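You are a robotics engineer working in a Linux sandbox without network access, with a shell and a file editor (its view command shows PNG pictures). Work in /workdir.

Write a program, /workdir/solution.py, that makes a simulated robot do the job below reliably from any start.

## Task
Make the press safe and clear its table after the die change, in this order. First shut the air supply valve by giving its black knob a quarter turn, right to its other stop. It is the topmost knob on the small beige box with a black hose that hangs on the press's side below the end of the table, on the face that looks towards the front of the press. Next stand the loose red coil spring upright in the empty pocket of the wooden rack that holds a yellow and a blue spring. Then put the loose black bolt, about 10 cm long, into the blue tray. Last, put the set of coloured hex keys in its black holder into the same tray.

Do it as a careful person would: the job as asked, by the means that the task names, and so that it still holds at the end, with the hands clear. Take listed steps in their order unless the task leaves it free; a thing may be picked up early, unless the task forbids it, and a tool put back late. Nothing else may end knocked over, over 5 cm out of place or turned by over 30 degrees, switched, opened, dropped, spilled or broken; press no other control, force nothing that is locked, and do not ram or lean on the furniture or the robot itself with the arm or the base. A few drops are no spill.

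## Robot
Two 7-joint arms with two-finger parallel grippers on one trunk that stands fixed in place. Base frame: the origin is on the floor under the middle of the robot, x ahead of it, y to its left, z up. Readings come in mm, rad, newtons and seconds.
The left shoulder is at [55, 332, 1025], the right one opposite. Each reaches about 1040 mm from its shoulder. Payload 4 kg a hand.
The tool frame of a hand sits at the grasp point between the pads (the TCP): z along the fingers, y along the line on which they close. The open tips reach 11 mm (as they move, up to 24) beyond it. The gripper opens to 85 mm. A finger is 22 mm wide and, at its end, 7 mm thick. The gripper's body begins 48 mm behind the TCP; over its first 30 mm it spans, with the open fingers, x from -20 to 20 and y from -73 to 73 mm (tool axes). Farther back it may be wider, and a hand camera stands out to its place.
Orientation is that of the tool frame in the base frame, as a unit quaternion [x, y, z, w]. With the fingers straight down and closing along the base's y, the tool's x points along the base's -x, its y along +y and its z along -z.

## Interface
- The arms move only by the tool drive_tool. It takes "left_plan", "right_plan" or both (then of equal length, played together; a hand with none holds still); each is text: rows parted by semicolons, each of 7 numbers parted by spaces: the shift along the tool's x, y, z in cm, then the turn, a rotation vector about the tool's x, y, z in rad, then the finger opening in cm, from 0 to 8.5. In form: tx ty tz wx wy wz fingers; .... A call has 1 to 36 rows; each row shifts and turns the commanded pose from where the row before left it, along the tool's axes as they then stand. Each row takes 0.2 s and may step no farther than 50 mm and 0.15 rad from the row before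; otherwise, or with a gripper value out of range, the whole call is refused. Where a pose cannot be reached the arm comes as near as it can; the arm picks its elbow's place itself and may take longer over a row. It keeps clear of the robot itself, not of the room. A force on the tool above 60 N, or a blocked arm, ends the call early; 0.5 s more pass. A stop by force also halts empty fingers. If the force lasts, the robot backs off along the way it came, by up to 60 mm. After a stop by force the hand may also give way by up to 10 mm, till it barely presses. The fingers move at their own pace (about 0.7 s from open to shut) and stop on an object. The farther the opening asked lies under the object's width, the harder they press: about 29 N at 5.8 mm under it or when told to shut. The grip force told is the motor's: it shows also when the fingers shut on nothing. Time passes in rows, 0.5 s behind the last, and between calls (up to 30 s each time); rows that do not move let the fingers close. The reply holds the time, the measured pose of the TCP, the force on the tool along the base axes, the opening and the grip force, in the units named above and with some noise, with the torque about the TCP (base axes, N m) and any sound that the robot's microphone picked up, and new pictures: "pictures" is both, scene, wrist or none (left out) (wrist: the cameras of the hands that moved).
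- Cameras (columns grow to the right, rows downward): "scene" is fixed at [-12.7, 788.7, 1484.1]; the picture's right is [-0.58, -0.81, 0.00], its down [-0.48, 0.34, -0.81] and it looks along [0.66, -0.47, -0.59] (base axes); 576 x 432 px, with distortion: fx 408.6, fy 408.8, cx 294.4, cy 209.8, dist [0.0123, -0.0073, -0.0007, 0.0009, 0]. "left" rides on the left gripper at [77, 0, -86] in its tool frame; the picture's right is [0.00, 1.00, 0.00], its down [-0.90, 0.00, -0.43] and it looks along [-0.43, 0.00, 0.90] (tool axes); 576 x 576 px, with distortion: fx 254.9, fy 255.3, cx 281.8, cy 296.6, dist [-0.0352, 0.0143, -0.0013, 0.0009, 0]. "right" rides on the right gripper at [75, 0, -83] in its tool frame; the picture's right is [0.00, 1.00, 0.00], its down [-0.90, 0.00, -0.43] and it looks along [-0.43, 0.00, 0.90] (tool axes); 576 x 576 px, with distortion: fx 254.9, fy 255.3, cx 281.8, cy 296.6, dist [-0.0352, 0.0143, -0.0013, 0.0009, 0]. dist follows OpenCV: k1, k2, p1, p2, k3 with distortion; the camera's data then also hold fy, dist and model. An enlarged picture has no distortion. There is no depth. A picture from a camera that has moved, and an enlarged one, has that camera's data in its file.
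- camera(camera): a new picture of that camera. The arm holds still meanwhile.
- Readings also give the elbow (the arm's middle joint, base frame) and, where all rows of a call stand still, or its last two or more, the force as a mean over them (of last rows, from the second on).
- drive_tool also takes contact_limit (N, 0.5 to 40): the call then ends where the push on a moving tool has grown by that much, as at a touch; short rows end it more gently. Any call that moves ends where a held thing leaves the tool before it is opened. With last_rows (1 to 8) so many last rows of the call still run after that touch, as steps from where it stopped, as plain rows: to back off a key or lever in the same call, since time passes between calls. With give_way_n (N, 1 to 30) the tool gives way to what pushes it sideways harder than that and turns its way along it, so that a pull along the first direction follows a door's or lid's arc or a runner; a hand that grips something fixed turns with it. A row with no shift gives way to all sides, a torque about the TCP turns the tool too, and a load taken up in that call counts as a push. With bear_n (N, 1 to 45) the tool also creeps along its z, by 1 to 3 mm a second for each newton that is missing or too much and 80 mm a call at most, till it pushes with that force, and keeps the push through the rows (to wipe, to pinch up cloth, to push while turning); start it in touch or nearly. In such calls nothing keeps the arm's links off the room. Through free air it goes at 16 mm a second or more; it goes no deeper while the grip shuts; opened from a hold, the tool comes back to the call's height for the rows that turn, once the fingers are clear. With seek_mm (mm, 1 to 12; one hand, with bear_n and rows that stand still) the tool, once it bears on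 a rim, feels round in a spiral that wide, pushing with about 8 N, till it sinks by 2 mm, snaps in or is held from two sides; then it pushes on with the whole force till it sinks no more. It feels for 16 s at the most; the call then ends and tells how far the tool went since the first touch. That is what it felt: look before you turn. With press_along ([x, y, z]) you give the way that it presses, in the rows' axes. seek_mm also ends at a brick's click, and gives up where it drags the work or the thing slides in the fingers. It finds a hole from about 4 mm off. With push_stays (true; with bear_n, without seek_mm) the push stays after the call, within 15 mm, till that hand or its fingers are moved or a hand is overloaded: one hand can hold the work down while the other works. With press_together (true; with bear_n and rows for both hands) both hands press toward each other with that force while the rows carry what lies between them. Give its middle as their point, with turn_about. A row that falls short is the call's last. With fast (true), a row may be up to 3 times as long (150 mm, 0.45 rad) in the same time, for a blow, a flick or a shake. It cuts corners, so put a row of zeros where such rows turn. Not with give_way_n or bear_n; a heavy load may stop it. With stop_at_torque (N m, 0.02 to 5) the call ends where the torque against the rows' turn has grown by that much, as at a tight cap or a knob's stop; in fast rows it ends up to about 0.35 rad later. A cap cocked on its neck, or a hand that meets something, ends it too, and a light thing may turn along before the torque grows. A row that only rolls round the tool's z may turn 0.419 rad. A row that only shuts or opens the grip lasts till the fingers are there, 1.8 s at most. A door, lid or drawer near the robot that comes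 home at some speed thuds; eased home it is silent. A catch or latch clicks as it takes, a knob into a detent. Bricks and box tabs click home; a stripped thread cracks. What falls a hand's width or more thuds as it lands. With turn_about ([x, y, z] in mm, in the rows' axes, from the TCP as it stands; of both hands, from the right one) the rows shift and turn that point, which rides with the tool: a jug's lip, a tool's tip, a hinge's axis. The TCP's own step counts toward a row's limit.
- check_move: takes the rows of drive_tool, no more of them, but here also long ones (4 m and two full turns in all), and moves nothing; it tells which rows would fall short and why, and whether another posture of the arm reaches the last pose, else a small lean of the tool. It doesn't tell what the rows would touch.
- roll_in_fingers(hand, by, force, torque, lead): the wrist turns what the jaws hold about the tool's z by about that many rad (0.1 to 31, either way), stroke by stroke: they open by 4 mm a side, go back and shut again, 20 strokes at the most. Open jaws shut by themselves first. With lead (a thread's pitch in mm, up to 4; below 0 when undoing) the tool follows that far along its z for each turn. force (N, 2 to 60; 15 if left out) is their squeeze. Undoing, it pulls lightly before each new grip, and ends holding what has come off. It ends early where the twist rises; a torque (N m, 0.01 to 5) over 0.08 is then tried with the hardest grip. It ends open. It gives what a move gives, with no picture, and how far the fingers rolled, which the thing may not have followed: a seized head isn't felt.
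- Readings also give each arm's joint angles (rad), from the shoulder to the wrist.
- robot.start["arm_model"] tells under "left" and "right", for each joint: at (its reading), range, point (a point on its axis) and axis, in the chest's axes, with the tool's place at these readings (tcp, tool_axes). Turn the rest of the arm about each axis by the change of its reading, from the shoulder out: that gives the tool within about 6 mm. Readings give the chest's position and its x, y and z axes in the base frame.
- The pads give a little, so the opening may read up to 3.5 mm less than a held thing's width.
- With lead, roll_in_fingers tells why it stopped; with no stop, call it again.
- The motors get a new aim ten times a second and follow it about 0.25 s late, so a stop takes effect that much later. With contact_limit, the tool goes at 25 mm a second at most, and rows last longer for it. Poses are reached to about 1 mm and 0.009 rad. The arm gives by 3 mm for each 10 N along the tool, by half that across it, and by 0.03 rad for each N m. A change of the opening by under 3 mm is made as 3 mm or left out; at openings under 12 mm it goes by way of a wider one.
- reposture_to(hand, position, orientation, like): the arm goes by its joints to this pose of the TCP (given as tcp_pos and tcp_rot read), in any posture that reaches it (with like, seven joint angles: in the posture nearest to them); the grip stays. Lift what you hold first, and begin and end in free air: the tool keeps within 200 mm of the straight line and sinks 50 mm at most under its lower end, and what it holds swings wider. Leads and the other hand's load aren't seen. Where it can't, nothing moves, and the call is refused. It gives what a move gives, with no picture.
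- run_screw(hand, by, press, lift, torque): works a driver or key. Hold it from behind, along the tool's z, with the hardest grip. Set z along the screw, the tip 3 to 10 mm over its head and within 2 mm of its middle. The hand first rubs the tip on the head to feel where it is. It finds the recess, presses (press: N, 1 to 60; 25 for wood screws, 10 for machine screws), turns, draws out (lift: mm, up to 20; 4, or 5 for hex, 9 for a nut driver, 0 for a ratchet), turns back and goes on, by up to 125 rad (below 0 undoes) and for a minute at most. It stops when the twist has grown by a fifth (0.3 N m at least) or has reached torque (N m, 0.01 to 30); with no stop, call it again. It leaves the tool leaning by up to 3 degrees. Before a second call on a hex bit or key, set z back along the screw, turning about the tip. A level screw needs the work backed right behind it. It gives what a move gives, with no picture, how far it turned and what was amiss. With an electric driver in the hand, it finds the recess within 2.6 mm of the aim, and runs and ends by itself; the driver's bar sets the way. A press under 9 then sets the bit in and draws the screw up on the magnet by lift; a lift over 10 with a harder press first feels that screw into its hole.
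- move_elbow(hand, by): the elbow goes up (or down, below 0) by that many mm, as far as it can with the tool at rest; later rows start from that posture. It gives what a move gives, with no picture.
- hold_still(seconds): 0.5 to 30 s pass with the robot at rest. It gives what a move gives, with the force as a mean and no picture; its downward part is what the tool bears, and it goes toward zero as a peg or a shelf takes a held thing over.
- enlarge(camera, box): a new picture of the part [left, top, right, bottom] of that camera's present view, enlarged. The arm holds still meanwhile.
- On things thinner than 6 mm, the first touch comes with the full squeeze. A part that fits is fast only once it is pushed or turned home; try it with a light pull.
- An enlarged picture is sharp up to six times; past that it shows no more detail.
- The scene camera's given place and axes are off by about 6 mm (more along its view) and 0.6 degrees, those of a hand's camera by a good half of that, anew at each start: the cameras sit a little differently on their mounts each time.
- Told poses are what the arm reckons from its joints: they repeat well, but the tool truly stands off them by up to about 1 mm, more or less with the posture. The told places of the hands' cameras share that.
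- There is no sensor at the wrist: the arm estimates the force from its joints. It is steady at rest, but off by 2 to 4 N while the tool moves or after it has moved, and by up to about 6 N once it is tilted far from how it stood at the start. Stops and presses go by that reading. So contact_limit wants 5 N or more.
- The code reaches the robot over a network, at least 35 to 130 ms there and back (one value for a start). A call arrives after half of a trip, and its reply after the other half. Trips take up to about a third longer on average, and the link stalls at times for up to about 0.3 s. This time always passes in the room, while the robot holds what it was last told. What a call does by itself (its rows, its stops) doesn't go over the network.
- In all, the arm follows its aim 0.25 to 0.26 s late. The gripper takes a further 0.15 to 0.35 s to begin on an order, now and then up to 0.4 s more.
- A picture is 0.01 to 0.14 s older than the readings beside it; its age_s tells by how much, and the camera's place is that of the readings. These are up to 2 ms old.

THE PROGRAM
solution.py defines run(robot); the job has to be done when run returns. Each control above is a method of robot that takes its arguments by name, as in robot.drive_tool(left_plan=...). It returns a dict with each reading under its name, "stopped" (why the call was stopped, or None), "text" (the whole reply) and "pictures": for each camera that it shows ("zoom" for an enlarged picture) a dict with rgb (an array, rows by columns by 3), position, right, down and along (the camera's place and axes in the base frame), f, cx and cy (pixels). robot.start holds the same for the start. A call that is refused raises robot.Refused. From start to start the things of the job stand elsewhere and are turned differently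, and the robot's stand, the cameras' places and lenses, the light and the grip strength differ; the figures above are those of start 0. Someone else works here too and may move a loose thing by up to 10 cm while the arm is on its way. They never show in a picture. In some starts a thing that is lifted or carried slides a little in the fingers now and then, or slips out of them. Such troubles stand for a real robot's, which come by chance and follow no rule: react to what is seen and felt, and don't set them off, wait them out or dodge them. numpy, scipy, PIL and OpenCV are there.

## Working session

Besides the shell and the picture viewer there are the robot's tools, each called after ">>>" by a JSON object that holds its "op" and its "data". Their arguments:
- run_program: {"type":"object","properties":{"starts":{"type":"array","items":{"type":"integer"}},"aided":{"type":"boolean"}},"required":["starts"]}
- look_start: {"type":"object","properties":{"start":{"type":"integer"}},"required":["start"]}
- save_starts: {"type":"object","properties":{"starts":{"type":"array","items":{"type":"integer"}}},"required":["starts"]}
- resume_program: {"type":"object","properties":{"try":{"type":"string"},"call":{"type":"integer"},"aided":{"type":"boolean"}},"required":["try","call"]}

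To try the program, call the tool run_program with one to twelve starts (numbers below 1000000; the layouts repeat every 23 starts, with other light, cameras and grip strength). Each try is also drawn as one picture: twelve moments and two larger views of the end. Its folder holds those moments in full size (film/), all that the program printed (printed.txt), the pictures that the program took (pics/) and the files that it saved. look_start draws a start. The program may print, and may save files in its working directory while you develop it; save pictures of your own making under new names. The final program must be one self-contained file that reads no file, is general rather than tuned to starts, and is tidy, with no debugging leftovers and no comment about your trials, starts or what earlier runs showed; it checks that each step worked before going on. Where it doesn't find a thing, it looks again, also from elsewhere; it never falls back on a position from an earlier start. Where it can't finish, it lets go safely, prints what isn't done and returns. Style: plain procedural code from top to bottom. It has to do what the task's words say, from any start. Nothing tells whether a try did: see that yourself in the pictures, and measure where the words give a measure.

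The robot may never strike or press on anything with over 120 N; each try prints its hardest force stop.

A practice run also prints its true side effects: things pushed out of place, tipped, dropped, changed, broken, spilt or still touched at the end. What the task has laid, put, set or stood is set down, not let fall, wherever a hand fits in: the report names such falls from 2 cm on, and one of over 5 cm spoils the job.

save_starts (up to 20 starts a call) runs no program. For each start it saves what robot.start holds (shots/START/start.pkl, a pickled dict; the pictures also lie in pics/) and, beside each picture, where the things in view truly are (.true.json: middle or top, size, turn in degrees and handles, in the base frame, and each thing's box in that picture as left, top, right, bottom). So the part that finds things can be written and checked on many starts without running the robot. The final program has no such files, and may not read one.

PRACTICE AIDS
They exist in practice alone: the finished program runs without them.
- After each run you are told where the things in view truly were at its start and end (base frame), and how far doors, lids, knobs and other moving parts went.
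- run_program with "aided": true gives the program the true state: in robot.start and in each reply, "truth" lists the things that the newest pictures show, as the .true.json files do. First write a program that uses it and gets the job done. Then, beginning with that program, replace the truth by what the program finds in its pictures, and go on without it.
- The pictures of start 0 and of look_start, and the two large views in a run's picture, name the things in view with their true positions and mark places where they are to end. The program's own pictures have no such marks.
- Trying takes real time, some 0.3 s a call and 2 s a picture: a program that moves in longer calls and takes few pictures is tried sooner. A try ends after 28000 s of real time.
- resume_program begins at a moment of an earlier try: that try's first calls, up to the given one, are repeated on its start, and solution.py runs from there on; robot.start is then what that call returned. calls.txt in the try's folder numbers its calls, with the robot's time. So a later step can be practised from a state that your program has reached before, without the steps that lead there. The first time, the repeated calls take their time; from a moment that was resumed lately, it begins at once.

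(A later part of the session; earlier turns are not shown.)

View /workdir/runs/079_start2056/film.png

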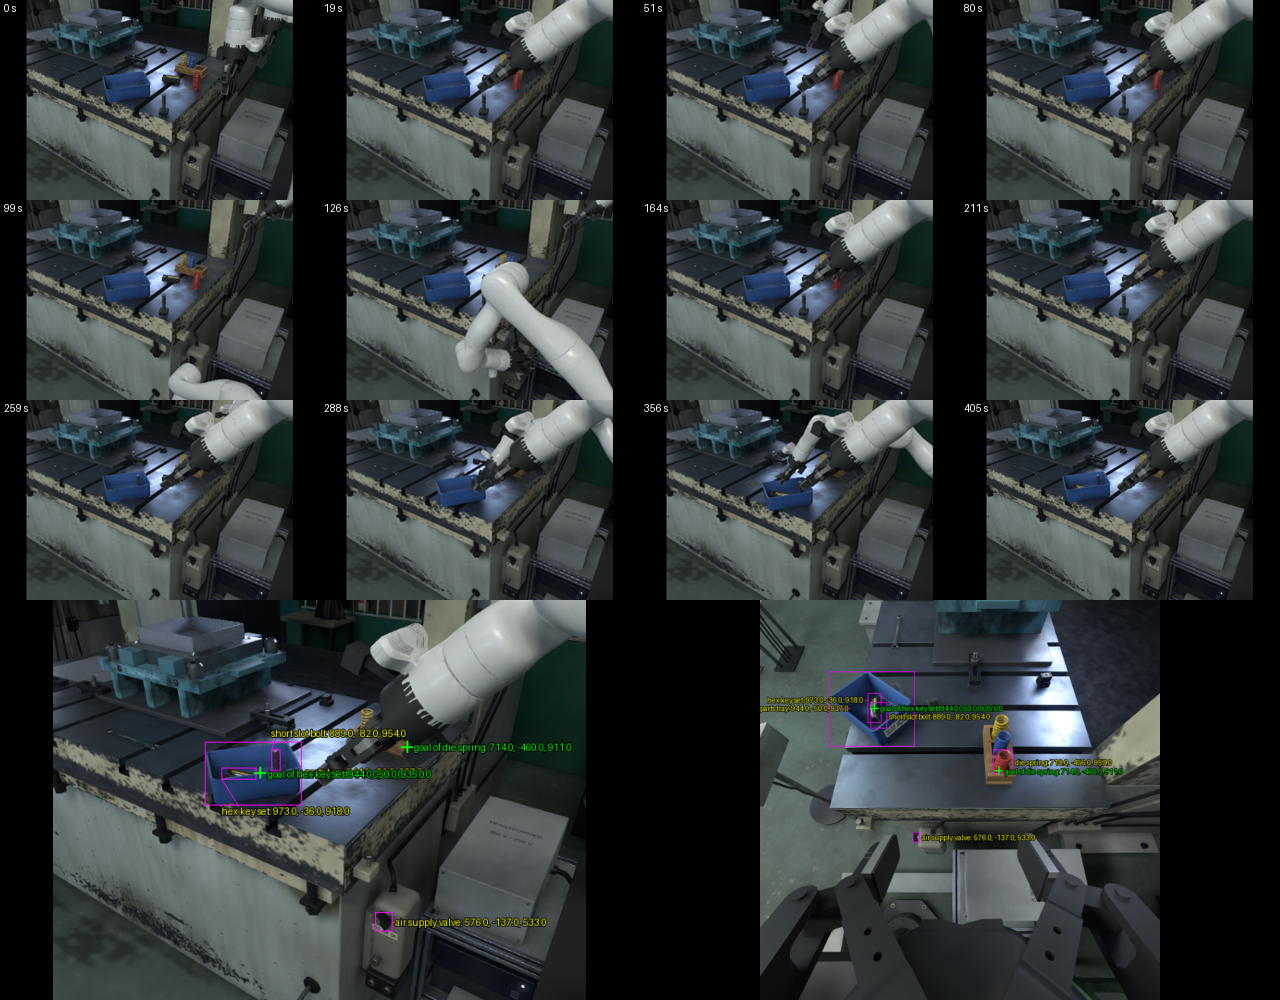

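>>> {"op": "run_program", "data": {"starts": [3101,3102,3103,3104,3105,3106,3107,3108,3109,3110,3111,3112], "aided": false}}

```text
start 3101: the program ran to its end; ended at 488 s after 223 calls; force stops 0; side effects: none; picture: runs/080_start3101/film.png
truly, at the start (base frame, mm): air supply valve middle [504.0, 311.0, 533.0], turned to 45.0 degrees (shut -45.0, open 45.0); die spring middle [649.0, 290.0, 945.0], turned 128.0 degrees; free spring pocket top [831.0, 180.0, 911.0], turned 135.0 degrees; short slot bolt middle [695.0, 493.0, 950.0], turned 99.0 degrees; parts tray middle [770.0, 667.0, 937.0], turned 54.0 degrees; hex key set middle [914.0, 422.0, 914.0], turned 177.0 degrees
truly, at the end (base frame, mm): air supply valve middle [504.0, 311.0, 533.0], turned to -45.0 degrees (shut -45.0, open 45.0); die spring middle [832.0, 181.0, 957.0], turned 144.0 degrees; free spring pocket top [831.0, 180.0, 911.0], turned 135.0 degrees; short slot bolt middle [817.0, 654.0, 920.0], turned -128.0 degrees; parts tray middle [778.0, 681.0, 937.0], turned 54.0 degrees; hex key set middle [796.0, 705.0, 928.0], turned 165.0 degrees
truly, parts that move: air supply valve turns from -45 (shut) to 45 (open) degrees: 45 at the start, -45 to 45 on the way, -45 at the end; right run button slides from 0 (shut) to 6 (open) mm: -0 at the start, -0 to -0 on the way, -0 at the end

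start 3102: the program ran to its end; ended at 491 s after 213 calls; force stops 0; side effects: none; picture: runs/080_start3102/film.png
truly, at the start (base frame, mm): air supply valve middle [576.0, -137.0, 533.0], turned to 45.0 degrees (shut -45.0, open 45.0); die spring middle [666.0, -344.0, 945.0], turned 65.0 degrees; free spring pocket top [714.0, -460.0, 911.0], turned 90.0 degrees; short slot bolt middle [721.0, -185.0, 950.0], turned 148.0 degrees; parts tray middle [1008.0, -53.0, 937.0], turned 98.0 degrees; hex key set middle [913.0, -278.0, 914.0], turned -52.0 degrees
truly, at the end (base frame, mm): air supply valve middle [576.0, -137.0, 533.0], turned to -45.0 degrees (shut -45.0, open 45.0); die spring middle [715.0, -460.0, 957.0], turned 58.0 degrees; free spring pocket top [714.0, -460.0, 911.0], turned 90.0 degrees; short slot bolt middle [951.0, -89.0, 954.0], turned 141.0 degrees; parts tray middle [1006.0, -56.0, 937.0], turned 97.0 degrees; hex key set middle [1039.0, -66.0, 918.0], turned -22.0 degrees
truly, parts that move: air supply valve turns from -45 (shut) to 45 (open) degrees: 45 at the start, -45 to 45 on the way, -45 at the end

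start 3103: the program ran to its end; ended at 258 s after 123 calls; force stops 0; side effects: none; picture: runs/080_start3103/film.png
truly, at the start (base frame, mm): air supply valve middle [469.0, 347.0, 533.0], turned to 45.0 degrees (shut -45.0, open 45.0); die spring middle [654.0, 333.0, 945.0], turned 135.0 degrees; free spring pocket top [795.0, 216.0, 911.0], turned 135.0 degrees; short slot bolt middle [595.0, 436.0, 950.0], turned -164.0 degrees; parts tray middle [715.0, 739.0, 937.0], turned 115.0 degrees; hex key set middle [745.0, 408.0, 914.0], turned 7.0 degrees
truly, at the end (base frame, mm): air supply valve middle [469.0, 347.0, 533.0], turned to -45.0 degrees (shut -45.0, open 45.0); die spring middle [796.0, 216.0, 957.0], turned 161.0 degrees; free spring pocket top [795.0, 216.0, 911.0], turned 135.0 degrees; short slot bolt middle [672.0, 693.0, 954.0], turned -155.0 degrees; parts tray middle [715.0, 739.0, 937.0], turned 115.0 degrees; hex key set middle [748.0, 741.0, 918.0], turned 5.0 degrees
truly, parts that move: air supply valve turns from -45 (shut) to 45 (open) degrees: 45 at the start, -45 to 45 on the way, -45 at the end

start 3104: the program ran to its end; ended at 472 s after 223 calls; force stops 0; side effects: none; picture: runs/080_start3104/film.png
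truly, at the start (base frame, mm): air supply valve middle [576.0, -137.0, 533.0], turned to 45.0 degrees (shut -45.0, open 45.0); die spring middle [855.0, -364.0, 945.0], turned 161.0 degrees; free spring pocket top [714.0, -460.0, 911.0], turned 90.0 degrees; short slot bolt middle [723.0, -102.0, 950.0], turned 170.0 degrees; parts tray middle [903.0, -43.0, 937.0], turned 11.0 degrees; hex key set middle [943.0, -428.0, 914.0], turned 49.0 degrees
truly, at the end (base frame, mm): air supply valve middle [576.0, -137.0, 533.0], turned to -45.0 degrees (shut -45.0, open 45.0); die spring middle [714.0, -461.0, 957.0], turned 168.0 degrees; free spring pocket top [714.0, -460.0, 911.0], turned 90.0 degrees; short slot bolt middle [863.0, 11.0, 954.0], turned -167.0 degrees; parts tray middle [899.0, -45.0, 937.0], turned 12.0 degrees; hex key set middle [905.0, -75.0, 918.0], turned 12.0 degrees
truly, parts that move: air supply valve turns from -45 (shut) to 45 (open) degrees: 45 at the start, -45 to 45 on the way, -45 at the end

start 3105: the program ran to its end; ended at 300 s after 135 calls; force stops 0; side effects: none; picture: runs/080_start3105/film.png
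truly, at the start (base frame, mm): air supply valve middle [504.0, 311.0, 533.0], turned to 45.0 degrees (shut -45.0, open 45.0); die spring middle [848.0, 349.0, 945.0], turned -134.0 degrees; free spring pocket top [831.0, 180.0, 911.0], turned 135.0 degrees; short slot bolt middle [493.0, 515.0, 950.0], turned 121.0 degrees; parts tray middle [706.0, 621.0, 937.0], turned -116.0 degrees; hex key set middle [938.0, 487.0, 914.0], turned 27.0 degrees
truly, at the end (base frame, mm): air supply valve middle [504.0, 311.0, 533.0], turned to -45.0 degrees (shut -45.0, open 45.0); die spring middle [830.0, 179.0, 957.0], turned -124.0 degrees; free spring pocket top [831.0, 180.0, 911.0], turned 135.0 degrees; short slot bolt middle [772.0, 616.0, 954.0], turned 154.0 degrees; parts tray middle [706.0, 621.0, 937.0], turned -116.0 degrees; hex key set middle [677.0, 635.0, 918.0], turned 25.0 degrees
truly, parts that move: air supply valve turns from -45 (shut) to 45 (open) degrees: 45 at the start, -45 to 45 on the way, -45 at the end

start 3106: the program ran to its end; ended at 551 s after 229 calls; force stops 0; side effects: none; picture: runs/080_start3106/film.png
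truly, at the start (base frame, mm): air supply valve middle [626.0, -37.0, 533.0], turned to 45.0 degrees (shut -45.0, open 45.0); die spring middle [885.0, -282.0, 945.0], turned 160.0 degrees; free spring pocket top [765.0, -360.0, 911.0], turned 90.0 degrees; short slot bolt middle [693.0, -98.0, 950.0], turned 54.0 degrees; parts tray middle [983.0, 76.0, 937.0], turned -79.0 degrees; hex key set middle [950.0, -166.0, 914.0], turned -72.0 degrees
truly, at the end (base frame, mm): air supply valve middle [626.0, -37.0, 533.0], turned to -45.0 degrees (shut -45.0, open 45.0); die spring middle [765.0, -360.0, 957.0], turned -163.0 degrees; free spring pocket top [765.0, -360.0, 911.0], turned 90.0 degrees; short slot bolt middle [919.0, 84.0, 954.0], turned 67.0 degrees; parts tray middle [981.0, 73.0, 937.0], turned -79.0 degrees; hex key set middle [1007.0, 89.0, 922.0], turned -139.0 degrees
truly, parts that move: air supply valve turns from -45 (shut) to 45 (open) degrees: 45 at the start, -45 to 45 on the way, -45 at the end; right run button slides from 0 (shut) to 6 (open) mm: -0 at the start, -0 to -0 on the way, -0 at the end; press emergency stop slides from 0 (shut) to 8 (open) mm: 0 at the start, 0 to 0 on the way, 0 at the end

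start 3107: the program ran to its end; ended at 416 s after 197 calls; force stops 0; side effects: none; picture: runs/080_start3107/film.png
truly, at the start (base frame, mm): air supply valve middle [626.0, -87.0, 533.0], turned to 45.0 degrees (shut -45.0, open 45.0); die spring middle [736.0, -232.0, 945.0], turned -11.0 degrees; free spring pocket top [765.0, -410.0, 911.0], turned 90.0 degrees; short slot bolt middle [771.0, -46.0, 950.0], turned -179.0 degrees; parts tray middle [946.0, -2.0, 937.0], turned 17.0 degrees; hex key set middle [990.0, -369.0, 914.0], turned -72.0 degrees
truly, at the end (base frame, mm): air supply valve middle [626.0, -87.0, 533.0], turned to -45.0 degrees (shut -45.0, open 45.0); die spring middle [764.0, -411.0, 957.0], turned -27.0 degrees; free spring pocket top [765.0, -410.0, 911.0], turned 90.0 degrees; short slot bolt middle [901.0, 45.0, 954.0], turned -165.0 degrees; parts tray middle [940.0, -3.0, 937.0], turned 17.0 degrees; hex key set middle [951.0, -31.0, 918.0], turned 17.0 degrees
truly, parts that move: air supply valve turns from -45 (shut) to 45 (open) degrees: 45 at the start, -45 to 45 on the way, -45 at the end

start 3108: the program ran to its end; ended at 380 s after 185 calls; force stops 0; side effects: none; picture: runs/080_start3108/film.png
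truly, at the start (base frame, mm): air supply valve middle [576.0, -87.0, 533.0], turned to 45.0 degrees (shut -45.0, open 45.0); die spring middle [695.0, -492.0, 945.0], turned 69.0 degrees; free spring pocket top [715.0, -410.0, 911.0], turned 90.0 degrees; short slot bolt middle [676.0, -144.0, 950.0], turned 140.0 degrees; parts tray middle [908.0, 12.0, 937.0], turned 4.0 degrees; hex key set middle [896.0, -225.0, 914.0], turned 148.0 degrees
truly, at the end (base frame, mm): air supply valve middle [576.0, -87.0, 533.0], turned to -45.0 degrees (shut -45.0, open 45.0); die spring middle [712.0, -409.0, 957.0], turned 81.0 degrees; free spring pocket top [715.0, -410.0, 911.0], turned 90.0 degrees; short slot bolt middle [876.0, 70.0, 954.0], turned -172.0 degrees; parts tray middle [905.0, 12.0, 937.0], turned 5.0 degrees; hex key set middle [909.0, -19.0, 918.0], turned -175.0 degrees
truly, parts that move: air supply valve turns from -45 (shut) to 45 (open) degrees: 45 at the start, -45 to 45 on the way, -45 at the end

start 3109: the program ran to its end; ended at 338 s after 160 calls; force stops 0; side effects: none; picture: runs/080_start3109/film.png
truly, at the start (base frame, mm): air supply valve middle [626.0, -37.0, 533.0], turned to 45.0 degrees (shut -45.0, open 45.0); die spring middle [721.0, -188.0, 945.0], turned 91.0 degrees; free spring pocket top [765.0, -360.0, 911.0], turned 90.0 degrees; short slot bolt middle [717.0, -56.0, 950.0], turned 50.0 degrees; parts tray middle [914.0, 38.0, 937.0], turned 109.0 degrees; hex key set middle [848.0, -220.0, 914.0], turned 142.0 degrees
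truly, at the end (base frame, mm): air supply valve middle [626.0, -37.0, 533.0], turned to -45.0 degrees (shut -45.0, open 45.0); die spring middle [765.0, -358.0, 957.0], turned 80.0 degrees; free spring pocket top [765.0, -360.0, 911.0], turned 90.0 degrees; short slot bolt middle [870.0, -4.0, 954.0], turned 26.0 degrees; parts tray middle [916.0, 39.0, 937.0], turned 109.0 degrees; hex key set middle [952.0, 37.0, 918.0], turned 169.0 degrees
truly, parts that move: air supply valve turns from -45 (shut) to 45 (open) degrees: 45 at the start, -45 to 45 on the way, -45 at the end

start 3110: the program ran to its end; ended at 225 s after 77 calls; force stops 0; side effects: none; picture: runs/080_start3110/film.png
truly, at the start (base frame, mm): air supply valve middle [504.0, 311.0, 533.0], turned to 45.0 degrees (shut -45.0, open 45.0); die spring middle [746.0, 210.0, 945.0], turned -7.0 degrees; free spring pocket top [831.0, 180.0, 911.0], turned 135.0 degrees; short slot bolt middle [672.0, 394.0, 950.0], turned 60.0 degrees; parts tray middle [780.0, 680.0, 937.0], turned -48.0 degrees; hex key set middle [943.0, 400.0, 914.0], turned 102.0 degrees
truly, at the end (base frame, mm): air supply valve middle [504.0, 311.0, 533.0], turned to -45.0 degrees (shut -45.0, open 45.0); die spring middle [178.0, 143.0, 64.0], turned -107.0 degrees; free spring pocket top [831.0, 180.0, 911.0], turned 135.0 degrees; short slot bolt middle [672.0, 394.0, 950.0], turned 60.0 degrees; parts tray middle [780.0, 680.0, 937.0], turned -48.0 degrees; hex key set middle [943.0, 400.0, 914.0], turned 102.0 degrees
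truly, parts that move: air supply valve turns from -45 (shut) to 45 (open) degrees: 45 at the start, -45 to 45 on the way, -45 at the end
Not done: standing the red spring in the rack (could not find the spring).
Not done: putting the bolt into the tray (it has to wait for the step before).
Not done: putting the hex keys into the tray (it has to wait for the step before).

start 3111: the program ran to its end; ended at 438 s after 192 calls; force stops 0; side effects: none; picture: runs/080_start3111/film.png
truly, at the start (base frame, mm): air supply valve middle [626.0, -87.0, 533.0], turned to 45.0 degrees (shut -45.0, open 45.0); die spring middle [904.0, -312.0, 945.0], turned -83.0 degrees; free spring pocket top [765.0, -410.0, 911.0], turned 90.0 degrees; short slot bolt middle [760.0, 74.0, 950.0], turned 1.0 degrees; parts tray middle [1007.0, -14.0, 937.0], turned -62.0 degrees; hex key set middle [985.0, -222.0, 914.0], turned -94.0 degrees
truly, at the end (base frame, mm): air supply valve middle [626.0, -87.0, 533.0], turned to -45.0 degrees (shut -45.0, open 45.0); die spring middle [763.0, -411.0, 957.0], turned -72.0 degrees; free spring pocket top [765.0, -410.0, 911.0], turned 90.0 degrees; short slot bolt middle [948.0, -20.0, 954.0], turned -14.0 degrees; parts tray middle [1008.0, -11.0, 937.0], turned -62.0 degrees; hex key set middle [1021.0, -5.0, 918.0], turned -72.0 degrees
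truly, parts that move: air supply valve turns from -45 (shut) to 45 (open) degrees: 45 at the start, -45 to 45 on the way, -45 at the end

start 3112: the program ran to its end; ended at 270 s after 124 calls; force stops 0; side effects: none; picture: runs/080_start3112/film.png
truly, at the start (base frame, mm): air supply valve middle [504.0, 311.0, 533.0], turned to 45.0 degrees (shut -45.0, open 45.0); die spring middle [795.0, 403.0, 945.0], turned 36.0 degrees; free spring pocket top [831.0, 180.0, 911.0], turned 135.0 degrees; short slot bolt middle [580.0, 371.0, 950.0], turned 125.0 degrees; parts tray middle [765.0, 702.0, 937.0], turned 66.0 degrees; hex key set middle [761.0, 288.0, 914.0], turned 63.0 degrees
truly, at the end (base frame, mm): air supply valve middle [504.0, 311.0, 533.0], turned to -45.0 degrees (shut -45.0, open 45.0); die spring middle [831.0, 179.0, 957.0], turned 38.0 degrees; free spring pocket top [831.0, 180.0, 911.0], turned 135.0 degrees; short slot bolt middle [813.0, 654.0, 954.0], turned 152.0 degrees; parts tray middle [765.0, 702.0, 937.0], turned 66.0 degrees; hex key set middle [753.0, 707.0, 918.0], turned 36.0 degrees
truly, parts that move: air supply valve turns from -45 (shut) to 45 (open) degrees: 45 at the start, -45 to 45 on the way, -45 at the end
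```

View /workdir/runs/080_start3110/film.png

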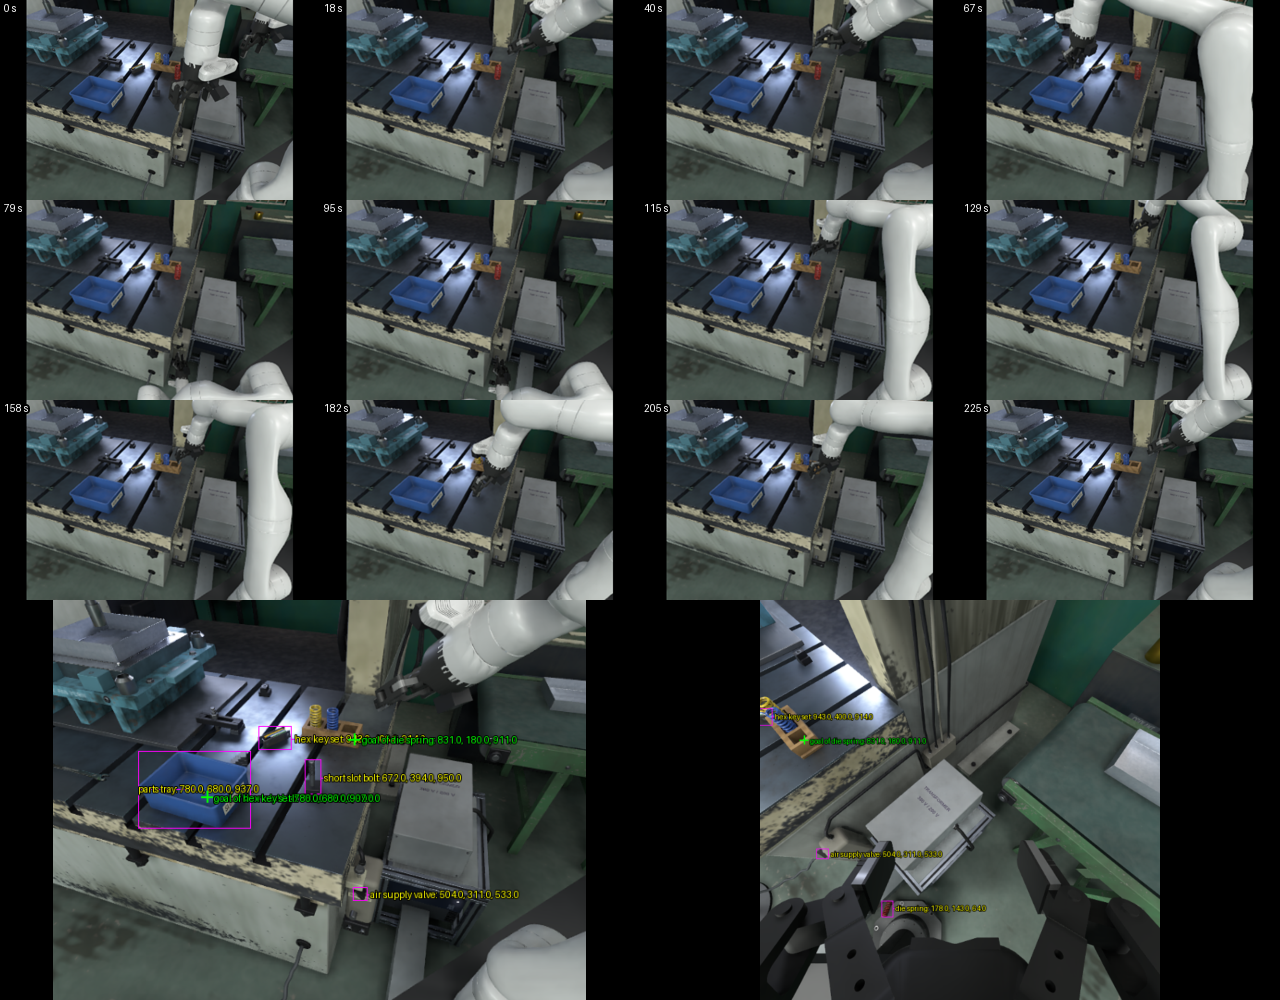

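```bash
cd /workdir; sed -n 36,77p runs/080_start3110/calls.txt | tr '\n' ';'; ls runs/080_start3110/pics | grep png | tr '\n' ' '; ls runs/080_start3110/film; cat dev/g1.py; cat dev/mk.sh
```

```text
36 91.9 s drive_tool;37 95.2 s drive_tool;38 95.3 s camera;39 96.5 s drive_tool;40 97.9 s drive_tool;41 99.8 s reposture_to;42 101.6 s reposture_to;43 103.9 s reposture_to;44 105.8 s reposture_to;45 107.6 s reposture_to;46 107.6 s camera;47 112.4 s drive_tool;48 114.6 s reposture_to;49 115.3 s drive_tool;50 115.4 s camera;51 117.2 s drive_tool;52 117.3 s camera;53 120.4 s drive_tool;54 122.2 s drive_tool;55 124.2 s drive_tool;56 125.2 s drive_tool;57 126.0 s drive_tool;58 127.3 s drive_tool;59 128.8 s drive_tool;60 128.9 s camera;61 142.6 s reposture_to;62 142.6 s camera;63 157.9 s reposture_to;64 157.9 s camera;65 169.5 s reposture_to;66 169.6 s camera;67 181.7 s reposture_to;68 181.7 s camera;69 191.3 s reposture_to;70 193.1 s reposture_to;71 193.2 s camera;72 204.6 s reposture_to;73 204.6 s camera;74 213.1 s reposture_to;75 213.1 s camera;76 222.6 s reposture_to;77 224.5 s reposture_to;000_left.png 000_right.png 000_scene.png 009_left.png 011_left.png 013_left.png 014_right.png 017_right.png 019_right.png 023_left.png 026_left.png 036_left.png 039_left.png 048_left.png 058_left.png 063_left.png 065_left.png 075_left.png 078_left.png 081_left.png 084_left.png 087_left.png 091_left.png 094_left.png 096_left.png 00_0s.png
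01_18s.png
02_40s.png
03_67s.png
04_79s.png
05_95s.png
06_115s.png
07_129s.png
08_158s.png
09_182s.png
10_205s.png
11_225s.png
from vs import *
import sys
# g1.py run call name [half]
run,name=sys.argv[1],sys.argv[2]; calls=[int(c) for c in sys.argv[3].split(',')]; half=int(sys.argv[4]) if len(sys.argv)>4 else None
ims=[];labs=[]
for e in entries('/workdir/runs/'+run):
    if e['call'] in calls:
        v=view_of(e); state.press=e['press']; state.things=dict(e['things']); state.fallen={}
        T=truth_of(e).get(name); m=view_for(name,v,False)
        print(e['call'],e['tag'],T is not None and agreement(m,thing_outline(name),T,1.5))
        ims.append(overlay(m,[(thing_outline(name),T,(0,255,0))] if T is not None else [],middle(name,T) if half else None,half,mask=True)); labs.append(f"{e['call']} {e['tag']}")
show(ims,min(3,len(ims)),labs)
#!/bin/bash
# mk.sh [extra]
cd /workdir/dev; cat parts/p0_head.py parts/p1_motion.py parts/p2a_core.py parts/p2b_find.py parts/p3_plan.py parts/p4_steps.py parts/dbg.py $1 > ../solution.py; python -m py_compile ../solution.py
```

```bash
cd /workdir/dev; cat parts/dbg.py | head -70; cat exp8.py
```

```text
# ---- development only
import json, time, pickle
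np.set_printoptions(precision=2, suppress=True, linewidth=200)
NAMES={'die spring':'spring','short slot bolt':'bolt','parts tray':'tray','hex key set':'keys'}
TILT={}
def truth_things(truth):
    out={}
    for t in truth:
        if t['name'] in NAMES and NAMES[t['name']] not in out and 'foot_top_z' in t:
            c=np.array(t['centre'],float); c[2]=t['foot_top_z'][0]
            out[NAMES[t['name']]]=make_pose(c,turn('z',np.radians(t['yaw'])))
            TILT[NAMES[t['name']]]=t
        if t['name']=='free spring pocket':
            out['rack']=make_pose(t['top'],turn('z',np.radians(t['yaw']-90)))@shift(POCKET_PITCH,0,-11)
    return out
def truth_press(truth):
    pk=[t for t in truth if t['name']=='free spring pocket'][0]
    R=turn('z',np.radians(pk['yaw']-90))
    return make_pose(np.array(pk['top'])-R@np.array([138.6,-310,911]),R)
def dlog(*a):
    if getattr(state,'ncall',0): print(*a,file=open('debug.txt','a'))
def note(p):
    if isinstance(p,SimpleNamespace):
        kind='drag' if p.after is None else 'move'
        tool=state.things[p.name]@p.before
        t=f"{kind}-{p.name}/{p.hand[0]}/c{p.cost:.0f}/t{np.degrees(np.arccos(-tool[2,2])):.0f}"
        print(t,end=' '); dlog('PLAN',t,'from',state.things[p.name][:3,3],'to',p.goal[:3,3])
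    else: dlog('NOTE',p)
import sys
def find_tag():
    f=sys._getframe()
    while f:
        n,L=f.f_code.co_name,f.f_locals
        if n=='_close_in' or n=='close_in' and 'back' in L: return f"{L['name']} back {L['back']:.0f}"
        if n=='set_down': return L['name']+' over'
        if n=='carry': return L['plan'].name+' dropped'
        if n=='perform': return L['name']+' left'
        if n=='sight': return 'again'
        if n=='take_stock': return 'stock'
        if n=='survey': return 'survey'
        if n=='shut_valve' and 'back' in L: return f"valve back {L['back']:.0f}"
        f=f.f_back
    return ''
_close_in=close_in
def close_in(plan):
    note(plan); return _close_in(plan)
_search=search
def search(*a,**k):
    r=_search(*a,**k); state.found=getattr(state,'found',[])+r; return r
_call=call
LOG=[]
def call(control,**a):
    try:
        r=_call(control,**a)
    except state.robot.Refused as e:
        print('REFUSED',control,e); dlog('REFUSED',control,e); raise
    if 'truth' in r: state.truth=r['truth']
    state.ncall=getattr(state,'ncall',0)+1
    if r.get('pictures'):
        state.tag=find_tag()
        LOG.append(dict(call=state.ncall,tag=getattr(state,'tag',''),truth=r.get('truth'),reading=dict(state.reading),time=r.get('time_s'),
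             things=dict(state.things),mount=dict(state.mount),press=state.press,pictures={k:{a:b for a,b in v.items() if a!='rgb'} for k,v in r['pictures'].items()}))
        pickle.dump(LOG,open('log.pkl','wb'))
        dlog(f"  [{state.ncall}] picture",getattr(state,'tag',''),*[f"{k} {middle(k,v).round()} {np.degrees(heading(v)):.0f}" for k,v in truth_things(r.get('truth') or []).items() if k==getattr(state,'tag','').split(' ')[0]])
    if r['stopped'] and 'left the tool' in r['stopped']: print('SLIP',end=' ')
    if control=='reposture_to' and r['stopped']: print('STOP',r['stopped'],tool_pose(a['hand'])[:3,3],a['position'])
    if control in('drive_tool','reposture_to'):
        h=a.get('hand') or ('left' if 'left_plan' in a else 'right')

def run(robot):
    begin(robot); survey()
    t=[t for t in call('camera',camera='right')['truth']+call('camera',camera='scene')['truth'] if t['name']=='short slot bolt'][0]
    state.fallen['bolt']=np.array(t['centre'],float)
    state.tray_home=make_pose((914,38,900),turn('z',np.radians(109)))
    try_step('bolt',partial(put_in_tray,'bolt')); try_step('keys',partial(put_in_tray,'keys')); try_step('back',put_tray_back); clear_hands()
```

```bash
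cd /workdir/dev; cat > exp9.py <<'E'


def run(robot):
    s = robot.start
    print(s["text"][:1500])
    for i in range(5):
        r = robot.camera(camera="scene")
        print(r.get("time_s"), [(t["centre"], t.get("tilt")) for t in r["truth"] if t["name"] == "die spring"])
        robot.hold_still(seconds=0.5) if i > 2 else None
E
cat parts/p0_head.py exp9.py > ../solution.py
```

```text
(no output)
```

>>> {"op": "resume_program", "data": {"try": "080_start3110", "call": 56, "aided": true}}

```text
start 3110: the program ran to its end; ended at 128 s after 7 calls; force stops 0; side effects: none; picture: runs/081_start3110/film.png
truly, at the start (base frame, mm): air supply valve middle [504.0, 311.0, 533.0], turned to 45.0 degrees (shut -45.0, open 45.0); die spring middle [746.0, 210.0, 945.0], turned -7.0 degrees; free spring pocket top [831.0, 180.0, 911.0], turned 135.0 degrees; short slot bolt middle [672.0, 394.0, 950.0], turned 60.0 degrees; parts tray middle [780.0, 680.0, 937.0], turned -48.0 degrees; hex key set middle [943.0, 400.0, 914.0], turned 102.0 degrees
truly, at the end (base frame, mm): air supply valve middle [504.0, 311.0, 533.0], turned to -45.0 degrees (shut -45.0, open 45.0); die spring middle [178.0, 143.0, 64.0], turned -107.0 degrees; free spring pocket top [831.0, 180.0, 911.0], turned 135.0 degrees; short slot bolt middle [672.0, 394.0, 950.0], turned 60.0 degrees; parts tray middle [780.0, 680.0, 937.0], turned -48.0 degrees; hex key set middle [943.0, 400.0, 914.0], turned 102.0 degrees; die spring middle [872.0, 221.0, 957.0], turned 135.0 degrees; spring rack middle [872.0, 221.0, 922.0], turned -135.0 degrees; die spring middle [913.0, 262.0, 957.0], turned 135.0 degrees; small step block middle [881.0, 542.0, 917.0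], turned -110.0 degrees; rear heel block middle [1057.0, 492.0, 909.0], turned -135.0 degrees
truly, parts that move: air supply valve turns from -45 (shut) to 45 (open) degrees: 45 at the start, -45 to 45 on the way, -45 at the end
time_s: 125.2
left_tcp_pos: [779.8, 198.0, 1101.9]
left_tcp_rot: [0.966, -0.013, 0.258, 0.003]
left_wrist_force: [0.4, -1.5, 0.9]
left_ft_torque: [0.11, 0.26, 0.19]
left_width: 11.2
left_gripper_force: 2.2
left_joint angles: [0.262, 0.682, 0.103, 0.827, 0.026, 1.119, -0.178]
left_elbow: [318.0, 265.9, 1351.2]
right_tcp_pos: [439.6, -328.4, 1272.3]
right_tcp_rot: [0.925, 0.0, 0.38, 0.0]
right_wrist_force: [0.2, -1.5, 1.9]
right_ft_torque: [0.54, 0.14, 0.17]
right_width: 85.2
right_gripper_force: 0.1
right_joint angles: [-0.023, -0.349, -0.012, 1.688, -0.012, 1.023, 0.012]
right_elbow: [-83.9, -331.9, 1420.2]
left joints allow a turn about the tool's z of: [3.491, -3.142]
chest position: [0.0, -0.0, 1024.9]
chest axes: [[1.0, 0.0, 0.0], [0.0, 1.0, 0.0], [0.0, 0.0, 1.0]]
heard: thud
stopped in row 3 (left hand): the held thing left the tool; the commanded pose is now the measured one
None [([635.0, 52.0, 713.0], 147), ([872.0, 221.0, 957.0], 0), ([913.0, 262.0, 957.0], 0)]
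None [([601.0, 47.0, 669.0], 114), ([872.0, 221.0, 957.0], 0), ([913.0, 262.0, 957.0], 0)]
None [([544.0, 63.0, 702.0], 44), ([872.0, 221.0, 957.0], 0), ([913.0, 262.0, 957.0], 0)]
None [([512.0, 72.0, 699.0], 7), ([872.0, 221.0, 957.0], 0), ([913.0, 262.0, 957.0], 0)]
None [([178.0, 143.0, 64.0], 90), ([872.0, 221.0, 957.0], 0), ([913.0, 262.0, 957.0], 0)]
```

```bash
cd /workdir; cp dev/final_v5.py solution.py; for d in runs/*/; do if grep -q SLIP $d/printed.txt 2>/dev/null; then echo "$(basename $d): $(head -c 330 $d/printed.txt | tr '\n' ' ' | sed 's/move-//g; s#/c[0-9]*/t[0-9]*##g')"; fi; done; ls runs/*/debug.txt | wc -l; head -20 dev/tumble.py; python -c "import mujoco; print(mujoco.__version__)"
```

```text
015_start2: spring/r bolt/l drag-keys/r keys/r SLIP tray/r tray/r keys/r tray/r 
015_start3: spring/r SLIP spring/r bolt/l keys/r tray/r tray/r tray/r keys/r tray/r 
015_start6: spring/r bolt/r SLIP bolt/r drag-keys/r keys/r SLIP SLIP tray/r keys/r tray/r 
016_start11: spring/r SLIP spring/r spring/r spring/r spring/r spring/r spring/r spring/r spring/r spring/r spring/r spring/r spring/r spring/r spring/r sprin
017_start14: spring/r bolt/r keys/r SLIP tray/r keys/r tray/r 
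017_start20: spring/r bolt/r keys/r SLIP tray/r keys/r tray/r 
017_start22: spring/r bolt/r drag-keys/r keys/r SLIP tray/r keys/r tray/r 
021_start26: spring/r bolt/l SLIP bolt/r keys/r tray/l keys/r SLIP keys/r SLIP keys/r SLIP keys/r tray/l 
021_start27: spring/r SLIP spring/r bolt/r tray/r keys/r keys/r keys/r tray/r 
021_start28: spring/l bolt/l drag-keys/l tray/l keys/l SLIP Not done: putting the hex keys into the tray. Reason: could not find the keys. tray/l 
021_start30: spring/l bolt/l SLIP bolt/l keys/l 
021_start31: spring/r SLIP spring/r bolt/l SLIP bolt/l drag-keys/r keys/r tray/r keys/r SLIP keys/r tray/r 
022_start53: keys flat (0, [900.0, 928.0]); SLIP bolt slot (0, [900.0, 1000.0]); spring flat (90, [893.0, 943.0]); 
022_start57: no keys SLIP bolt flat (0, [900.0, 1000.0]); spring flat (0, [900.0, 990.0]); 
023_start69: spring/l <spring slot 90> spring/l SLIP spring/l bolt/l <bolt slot 132> bolt/l bolt/l bolt/l bolt/l bolt/l bolt/l bolt/l bolt/l bolt/l bolt/l bolt/l bolt/l/
023_start79: spring/l <spring slot 90> spring/l spring/l bolt/l <bolt slot 77> bolt/l bolt/l bolt/l bolt/l bolt/l bolt/l bolt/l SLIP bolt/l SLIP bolt/l bolt/l bolt/l m
023_start84: spring/r SLIP <spring flat 0> spring/r bolt/r nodrop keys/r <keys flat 0> keys/r tray/r keys/r tray/l 
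024_start36: spring/r bolt/r SLIP bolt/r keys/r tray/l keys/r SLIP keys/r tray/l 
025_start28: keys/l keys/l keys/l SLIP SLIP keys/l SLIP keys/l SLIP keys/l 
027_start109: spring/r bolt/r SLIP bolt/r tray/l keys/r tray/l 
027_start112: spring/r bolt/r keys/r tray/r keys/r SLIP keys/r tray/r 
027_start113: spring/l SLIP spring/l bolt/l keys/l 
029_start460: spring/l bolt/l SLIP bolt/l keys/l keys/l 
029_start468: spring/r SLIP spring/r bolt/l drag-keys/r keys/r tray/r tray/r keys/r keys/r keys/r keys/r SLIP keys/r tray/r 
031_start243: spring/r bolt/r SLIP bolt/r bolt/r SLIP bolt/r keys/r tray/l tray/l tray/l keys/r tray/l 
031_start485: spring/r bolt/l SLIP bolt/l drag-keys/r keys/r tray/r tray/r keys/r keys/r keys/r tray/r 
031_start498: spring/r SLIP spring/r bolt/r keys/r tray/r keys/r tray/r 
031_start503: spring/r SLIP spring/r SLIP spring/r bolt/r keys/r tray/r tray/r keys/r tray/r 
034_start1013: spring/r bolt/l drag-keys/r keys/l tray/r keys/r SLIP keys/r tray/r 
034_start1018: spring/r bolt/r drag-keys/r tray/r keys/r SLIP drag-keys/r keys/r keys/r tray/r 
034_start1019: spring/l bolt/l keys/l SLIP keys/l 
034_start1023: spring/r bolt/r keys/r SLIP tray/l keys/r SLIP keys/r SLIP keys/r tray/l tray/l 
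035_start1032: spring/r bolt/r SLIP bolt/r keys/r tray/r keys/r tray/r 
035_start1034: spring/r bolt/r drag-keys/r keys/r SLIP tray/r keys/r tray/r 
058_start243: 031_start243 168 tray/l [999.  80.] [ 1.  0. -7.] 3.1 [1025, -9, 938] 0  [979.  78.] [ 0. -1. -5.] 3.1 [1006, -11, 938] 1  [960.  78.] [ 1. -0. -5.] 3.1 [986, -11, 939] 1  [940.  78.] [ 1. -0. -1.] 4.1 [967, -11, 941] 2  [926.  82.] [6. 4. 5.] 5.5 [959, -4, 945] 4  [936.  76.] [ 1. -2.  2.] 3.1 [964, -13, 941] 2  mov
060_start1036: spring/r bolt/l keys/l SLIP keys/r tray/r keys/r SLIP keys/r SLIP keys/r tray/r 
060_start1049: spring/r bolt/r keys/r SLIP SLIP keys/r tray/r keys/r tray/r 
060_start1051: spring/r bolt/r keys/r SLIP tray/r keys/r tray/r keys/r tray/r 
068_start2016: spring/r SLIP spring/r bolt/r keys/r tray/r keys/r tray/l 
068_start2021: spring/r SLIP spring/r bolt/r keys/r tray/r keys/r keys/r drag-keys/r keys/r SLIP keys/r tray/r tray/r 
068_start2023: REFUSED reposture_to it found no way there; nothing moved spring/r SLIP Not done: standing the red spring in the rack (could not find the spring). Not done: putting the bolt into the tray (it has to wait for the step before). Not done: putting the hex keys into the tray (it has to wait for the step before). 
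077_start2028: bolt/r bolt/r bolt/r SLIP bolt/r bolt/r keys/r tray/r 
226

_carry=carry
DONE=set()
def carry(plan):
    name,h,things=plan.name,plan.hand,state.things
    if name in DONE: return _carry(plan)
    DONE.add(name); rng=state.rng
    mode={'spring':rng.choice(['slot','flat'],p=[.3,.7]),'bolt':'slot','keys':rng.choice(['slot','flat'],p=[.3,.7])}[name]
    x,y,yaw=grid(SLOTS[0]+np.array([-17,-12,12,17]) if mode=='slot' else np.array([130,160,290,320]),np.arange(-220,40,20),np.radians(np.arange(0,360,15)) if name!='keys' or mode=='flat' else np.radians([80,90,100,260,270,280]))
    goals=state.press@make_pose(np.column_stack([x,y,0*x+TABLE_Z]),turn('z',yaw))
    gaps=balls_gap(goals,thing_balls(name),room_solids((name,'table')),70.)
    tilt=rng.uniform(.05,.2,len(x)) if mode=='slot' else rng.uniform(.6,.85,len(x))
    a=rng.uniform(0,2*np.pi,len(x))
    ax=goals[:,:3,0]*np.sign(a-np.pi)[:,None] if name=='keys' else np.column_stack([np.cos(a),np.sin(a),0*a])
    c=make_pose(middle(name,goals))
    tools=shift(z=80 if mode=='slot' or name=='keys' else 30)@c@twist(ax*tilt[:,None])@np.linalg.inv(c)@goals@plan.after
    cost=tool_cost(h,tools,(85,),room_solids((name,)))+rng.random(len(x))+np.where(gaps>35,20/np.maximum(gaps,1),np.inf)+np.linalg.norm((tools-tool_pose(h))[:,:3,:3],axis=(1,2))
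    k=np.argmin(cost)
    if not np.isfinite(cost[k]): print('nodrop',end=' '); return _carry(plan)
    top=max(plan.height,tool_pose(h)[2,3]+60,tools[k][2,3])
3.10.0
```

```bash
cd /workdir/dev; cat > drop.py <<'E'
import mujoco, numpy as np, sys
def model(mu,roll,tc):
    g=[]
    def box(x0,x1,y0,y1,z0,z1): g.append(f'<geom type="box" pos="{(x0+x1)/2e3} {(y0+y1)/2e3} {(z0+z1)/2e3}" size="{(x1-x0)/2e3} {(y1-y0)/2e3} {(z1-z0)/2e3}"/>')
    for a,b in ((24.5,212.4),(238.4,403.3),(429.3,900)): box(a,b,-642,198,-40,0)
    box(24.5,900,-642,198,-100,-40)
    X,Y=196.6,-310
    box(X-100,X+100,Y-41,Y+41,0,11.5); box(X-100,X+100,Y+24,Y+41,11.5,45); box(X-100,X+100,Y-41,Y-24,11.5,45)
    for a,b in ((-100,-82),(-34,-24),(24,34),(82,100)): box(X+a,X+b,Y-24,Y+24,11.5,45)
    for k in (0,1): g.append(f'<geom type="cylinder" pos="{(X+58*k)/1e3} {Y/1e3} 0.0565" size="0.0195 0.045"/>')
    return mujoco.MjModel.from_xml_string(f'''<mujoco><option timestep="0.002" cone="elliptic"/><default><geom friction="{mu} 0.005 {roll}" condim="6" solref="{tc} 1"/></default><worldbody>{''.join(g)}
    <body><freejoint/><geom type="cylinder" size="0.0195 0.045" mass="0.25"/></body></worldbody></mujoco>''')
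P=np.array([138.6,-310.])
def path(kind,s):
    side=np.sign(s[1]+310); via=P+(0,side*80)
    if kind=='A': return [(*s,0),(*s,120),(*P,120),(*P,45)]
    near=abs(s[1]+310)<85 or abs(s[0]-P[0])<abs(s[1]-P[1])*.4
    if kind=='B': return [(*s,0),(*s,70)]+([] if near else [(*via,70)])+[(*P,70),(*P,45)]
    if kind=='C':
        if abs(s[1]+310)<85: via=s
        return [(*s,0),(*s,25),(*via,25),(*via,70),(*P,70),(*P,45)]
rng=np.random.default_rng(0)
starts=[(100,-242),(147,-238),(147,-238),(281,-180),(101,-230),(100,-224),(261,-242),(126,-137),(110,-145),(119,-405),(95,-151),(278,-226),(164,-211),(80,-157),(127,-184),(271,-141),(297,-141),(135,-128),(88,-117),(90,-208),(121,-141),(279,-227),(270,-216)]
for mu,roll,tc in ((.5,.0001,.005),(.8,.0003,.01),(.35,.0001,.005)):
  m=model(mu,roll,tc); d=mujoco.MjData(m)
  for kind in 'ABC':
    res=[]
    for i in range(600):
        W=np.array(path(kind,np.array(starts[i%23],float)+rng.normal(0,2,2)),float); seg=np.diff(W,axis=0); L=np.linalg.norm(seg,axis=1)
        sp=np.where(np.abs(seg[:,2])>0,100,150); T=L/sp; k=rng.choice(len(T),p=T/T.sum()); p=W[k]+rng.random()*seg[k]
        mujoco.mj_resetData(m,d); d.qpos[:3]=(p+(0,0,45)+np.r_[rng.normal(0,1.5,2),0])/1e3; q=np.r_[1,rng.normal(0,.02,3)]; d.qpos[3:]=q/np.linalg.norm(q)
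        d.qvel[:3]=seg[k]/L[k]*sp[k]/1e3; d.qvel[3:]=rng.normal(0,.3,3)
        mujoco.mj_step(m,d,2500); up=abs(d.xmat[1][8])>.98
        res.append((d.qpos[2]<-.05, not up, d.qpos[1]<-.35 and d.qpos[2]>-.05 and not up))
    print(mu,roll,tc,kind,'off %.3f toppled %.3f behind %.3f'%tuple(np.mean(res,0)),flush=True)
E
timeout 560 python drop.py
```

```text
0.5 0.0001 0.005 A off 0.090 toppled 0.507 behind 0.038
0.5 0.0001 0.005 B off 0.058 toppled 0.453 behind 0.057
0.5 0.0001 0.005 C off 0.065 toppled 0.437 behind 0.065
0.8 0.0003 0.01 A off 0.048 toppled 0.438 behind 0.055
0.8 0.0003 0.01 B off 0.038 toppled 0.500 behind 0.050
0.8 0.0003 0.01 C off 0.015 toppled 0.420 behind 0.072
0.35 0.0001 0.005 A off 0.072 toppled 0.487 behind 0.047
0.35 0.0001 0.005 B off 0.080 toppled 0.483 behind 0.030
0.35 0.0001 0.005 C off 0.045 toppled 0.402 behind 0.038
```

```bash
cd /workdir; cp dev/final_v5.py solution.py; cmp solution.py runs/080_start3110/solution.py && echo same
```

```text
same
```

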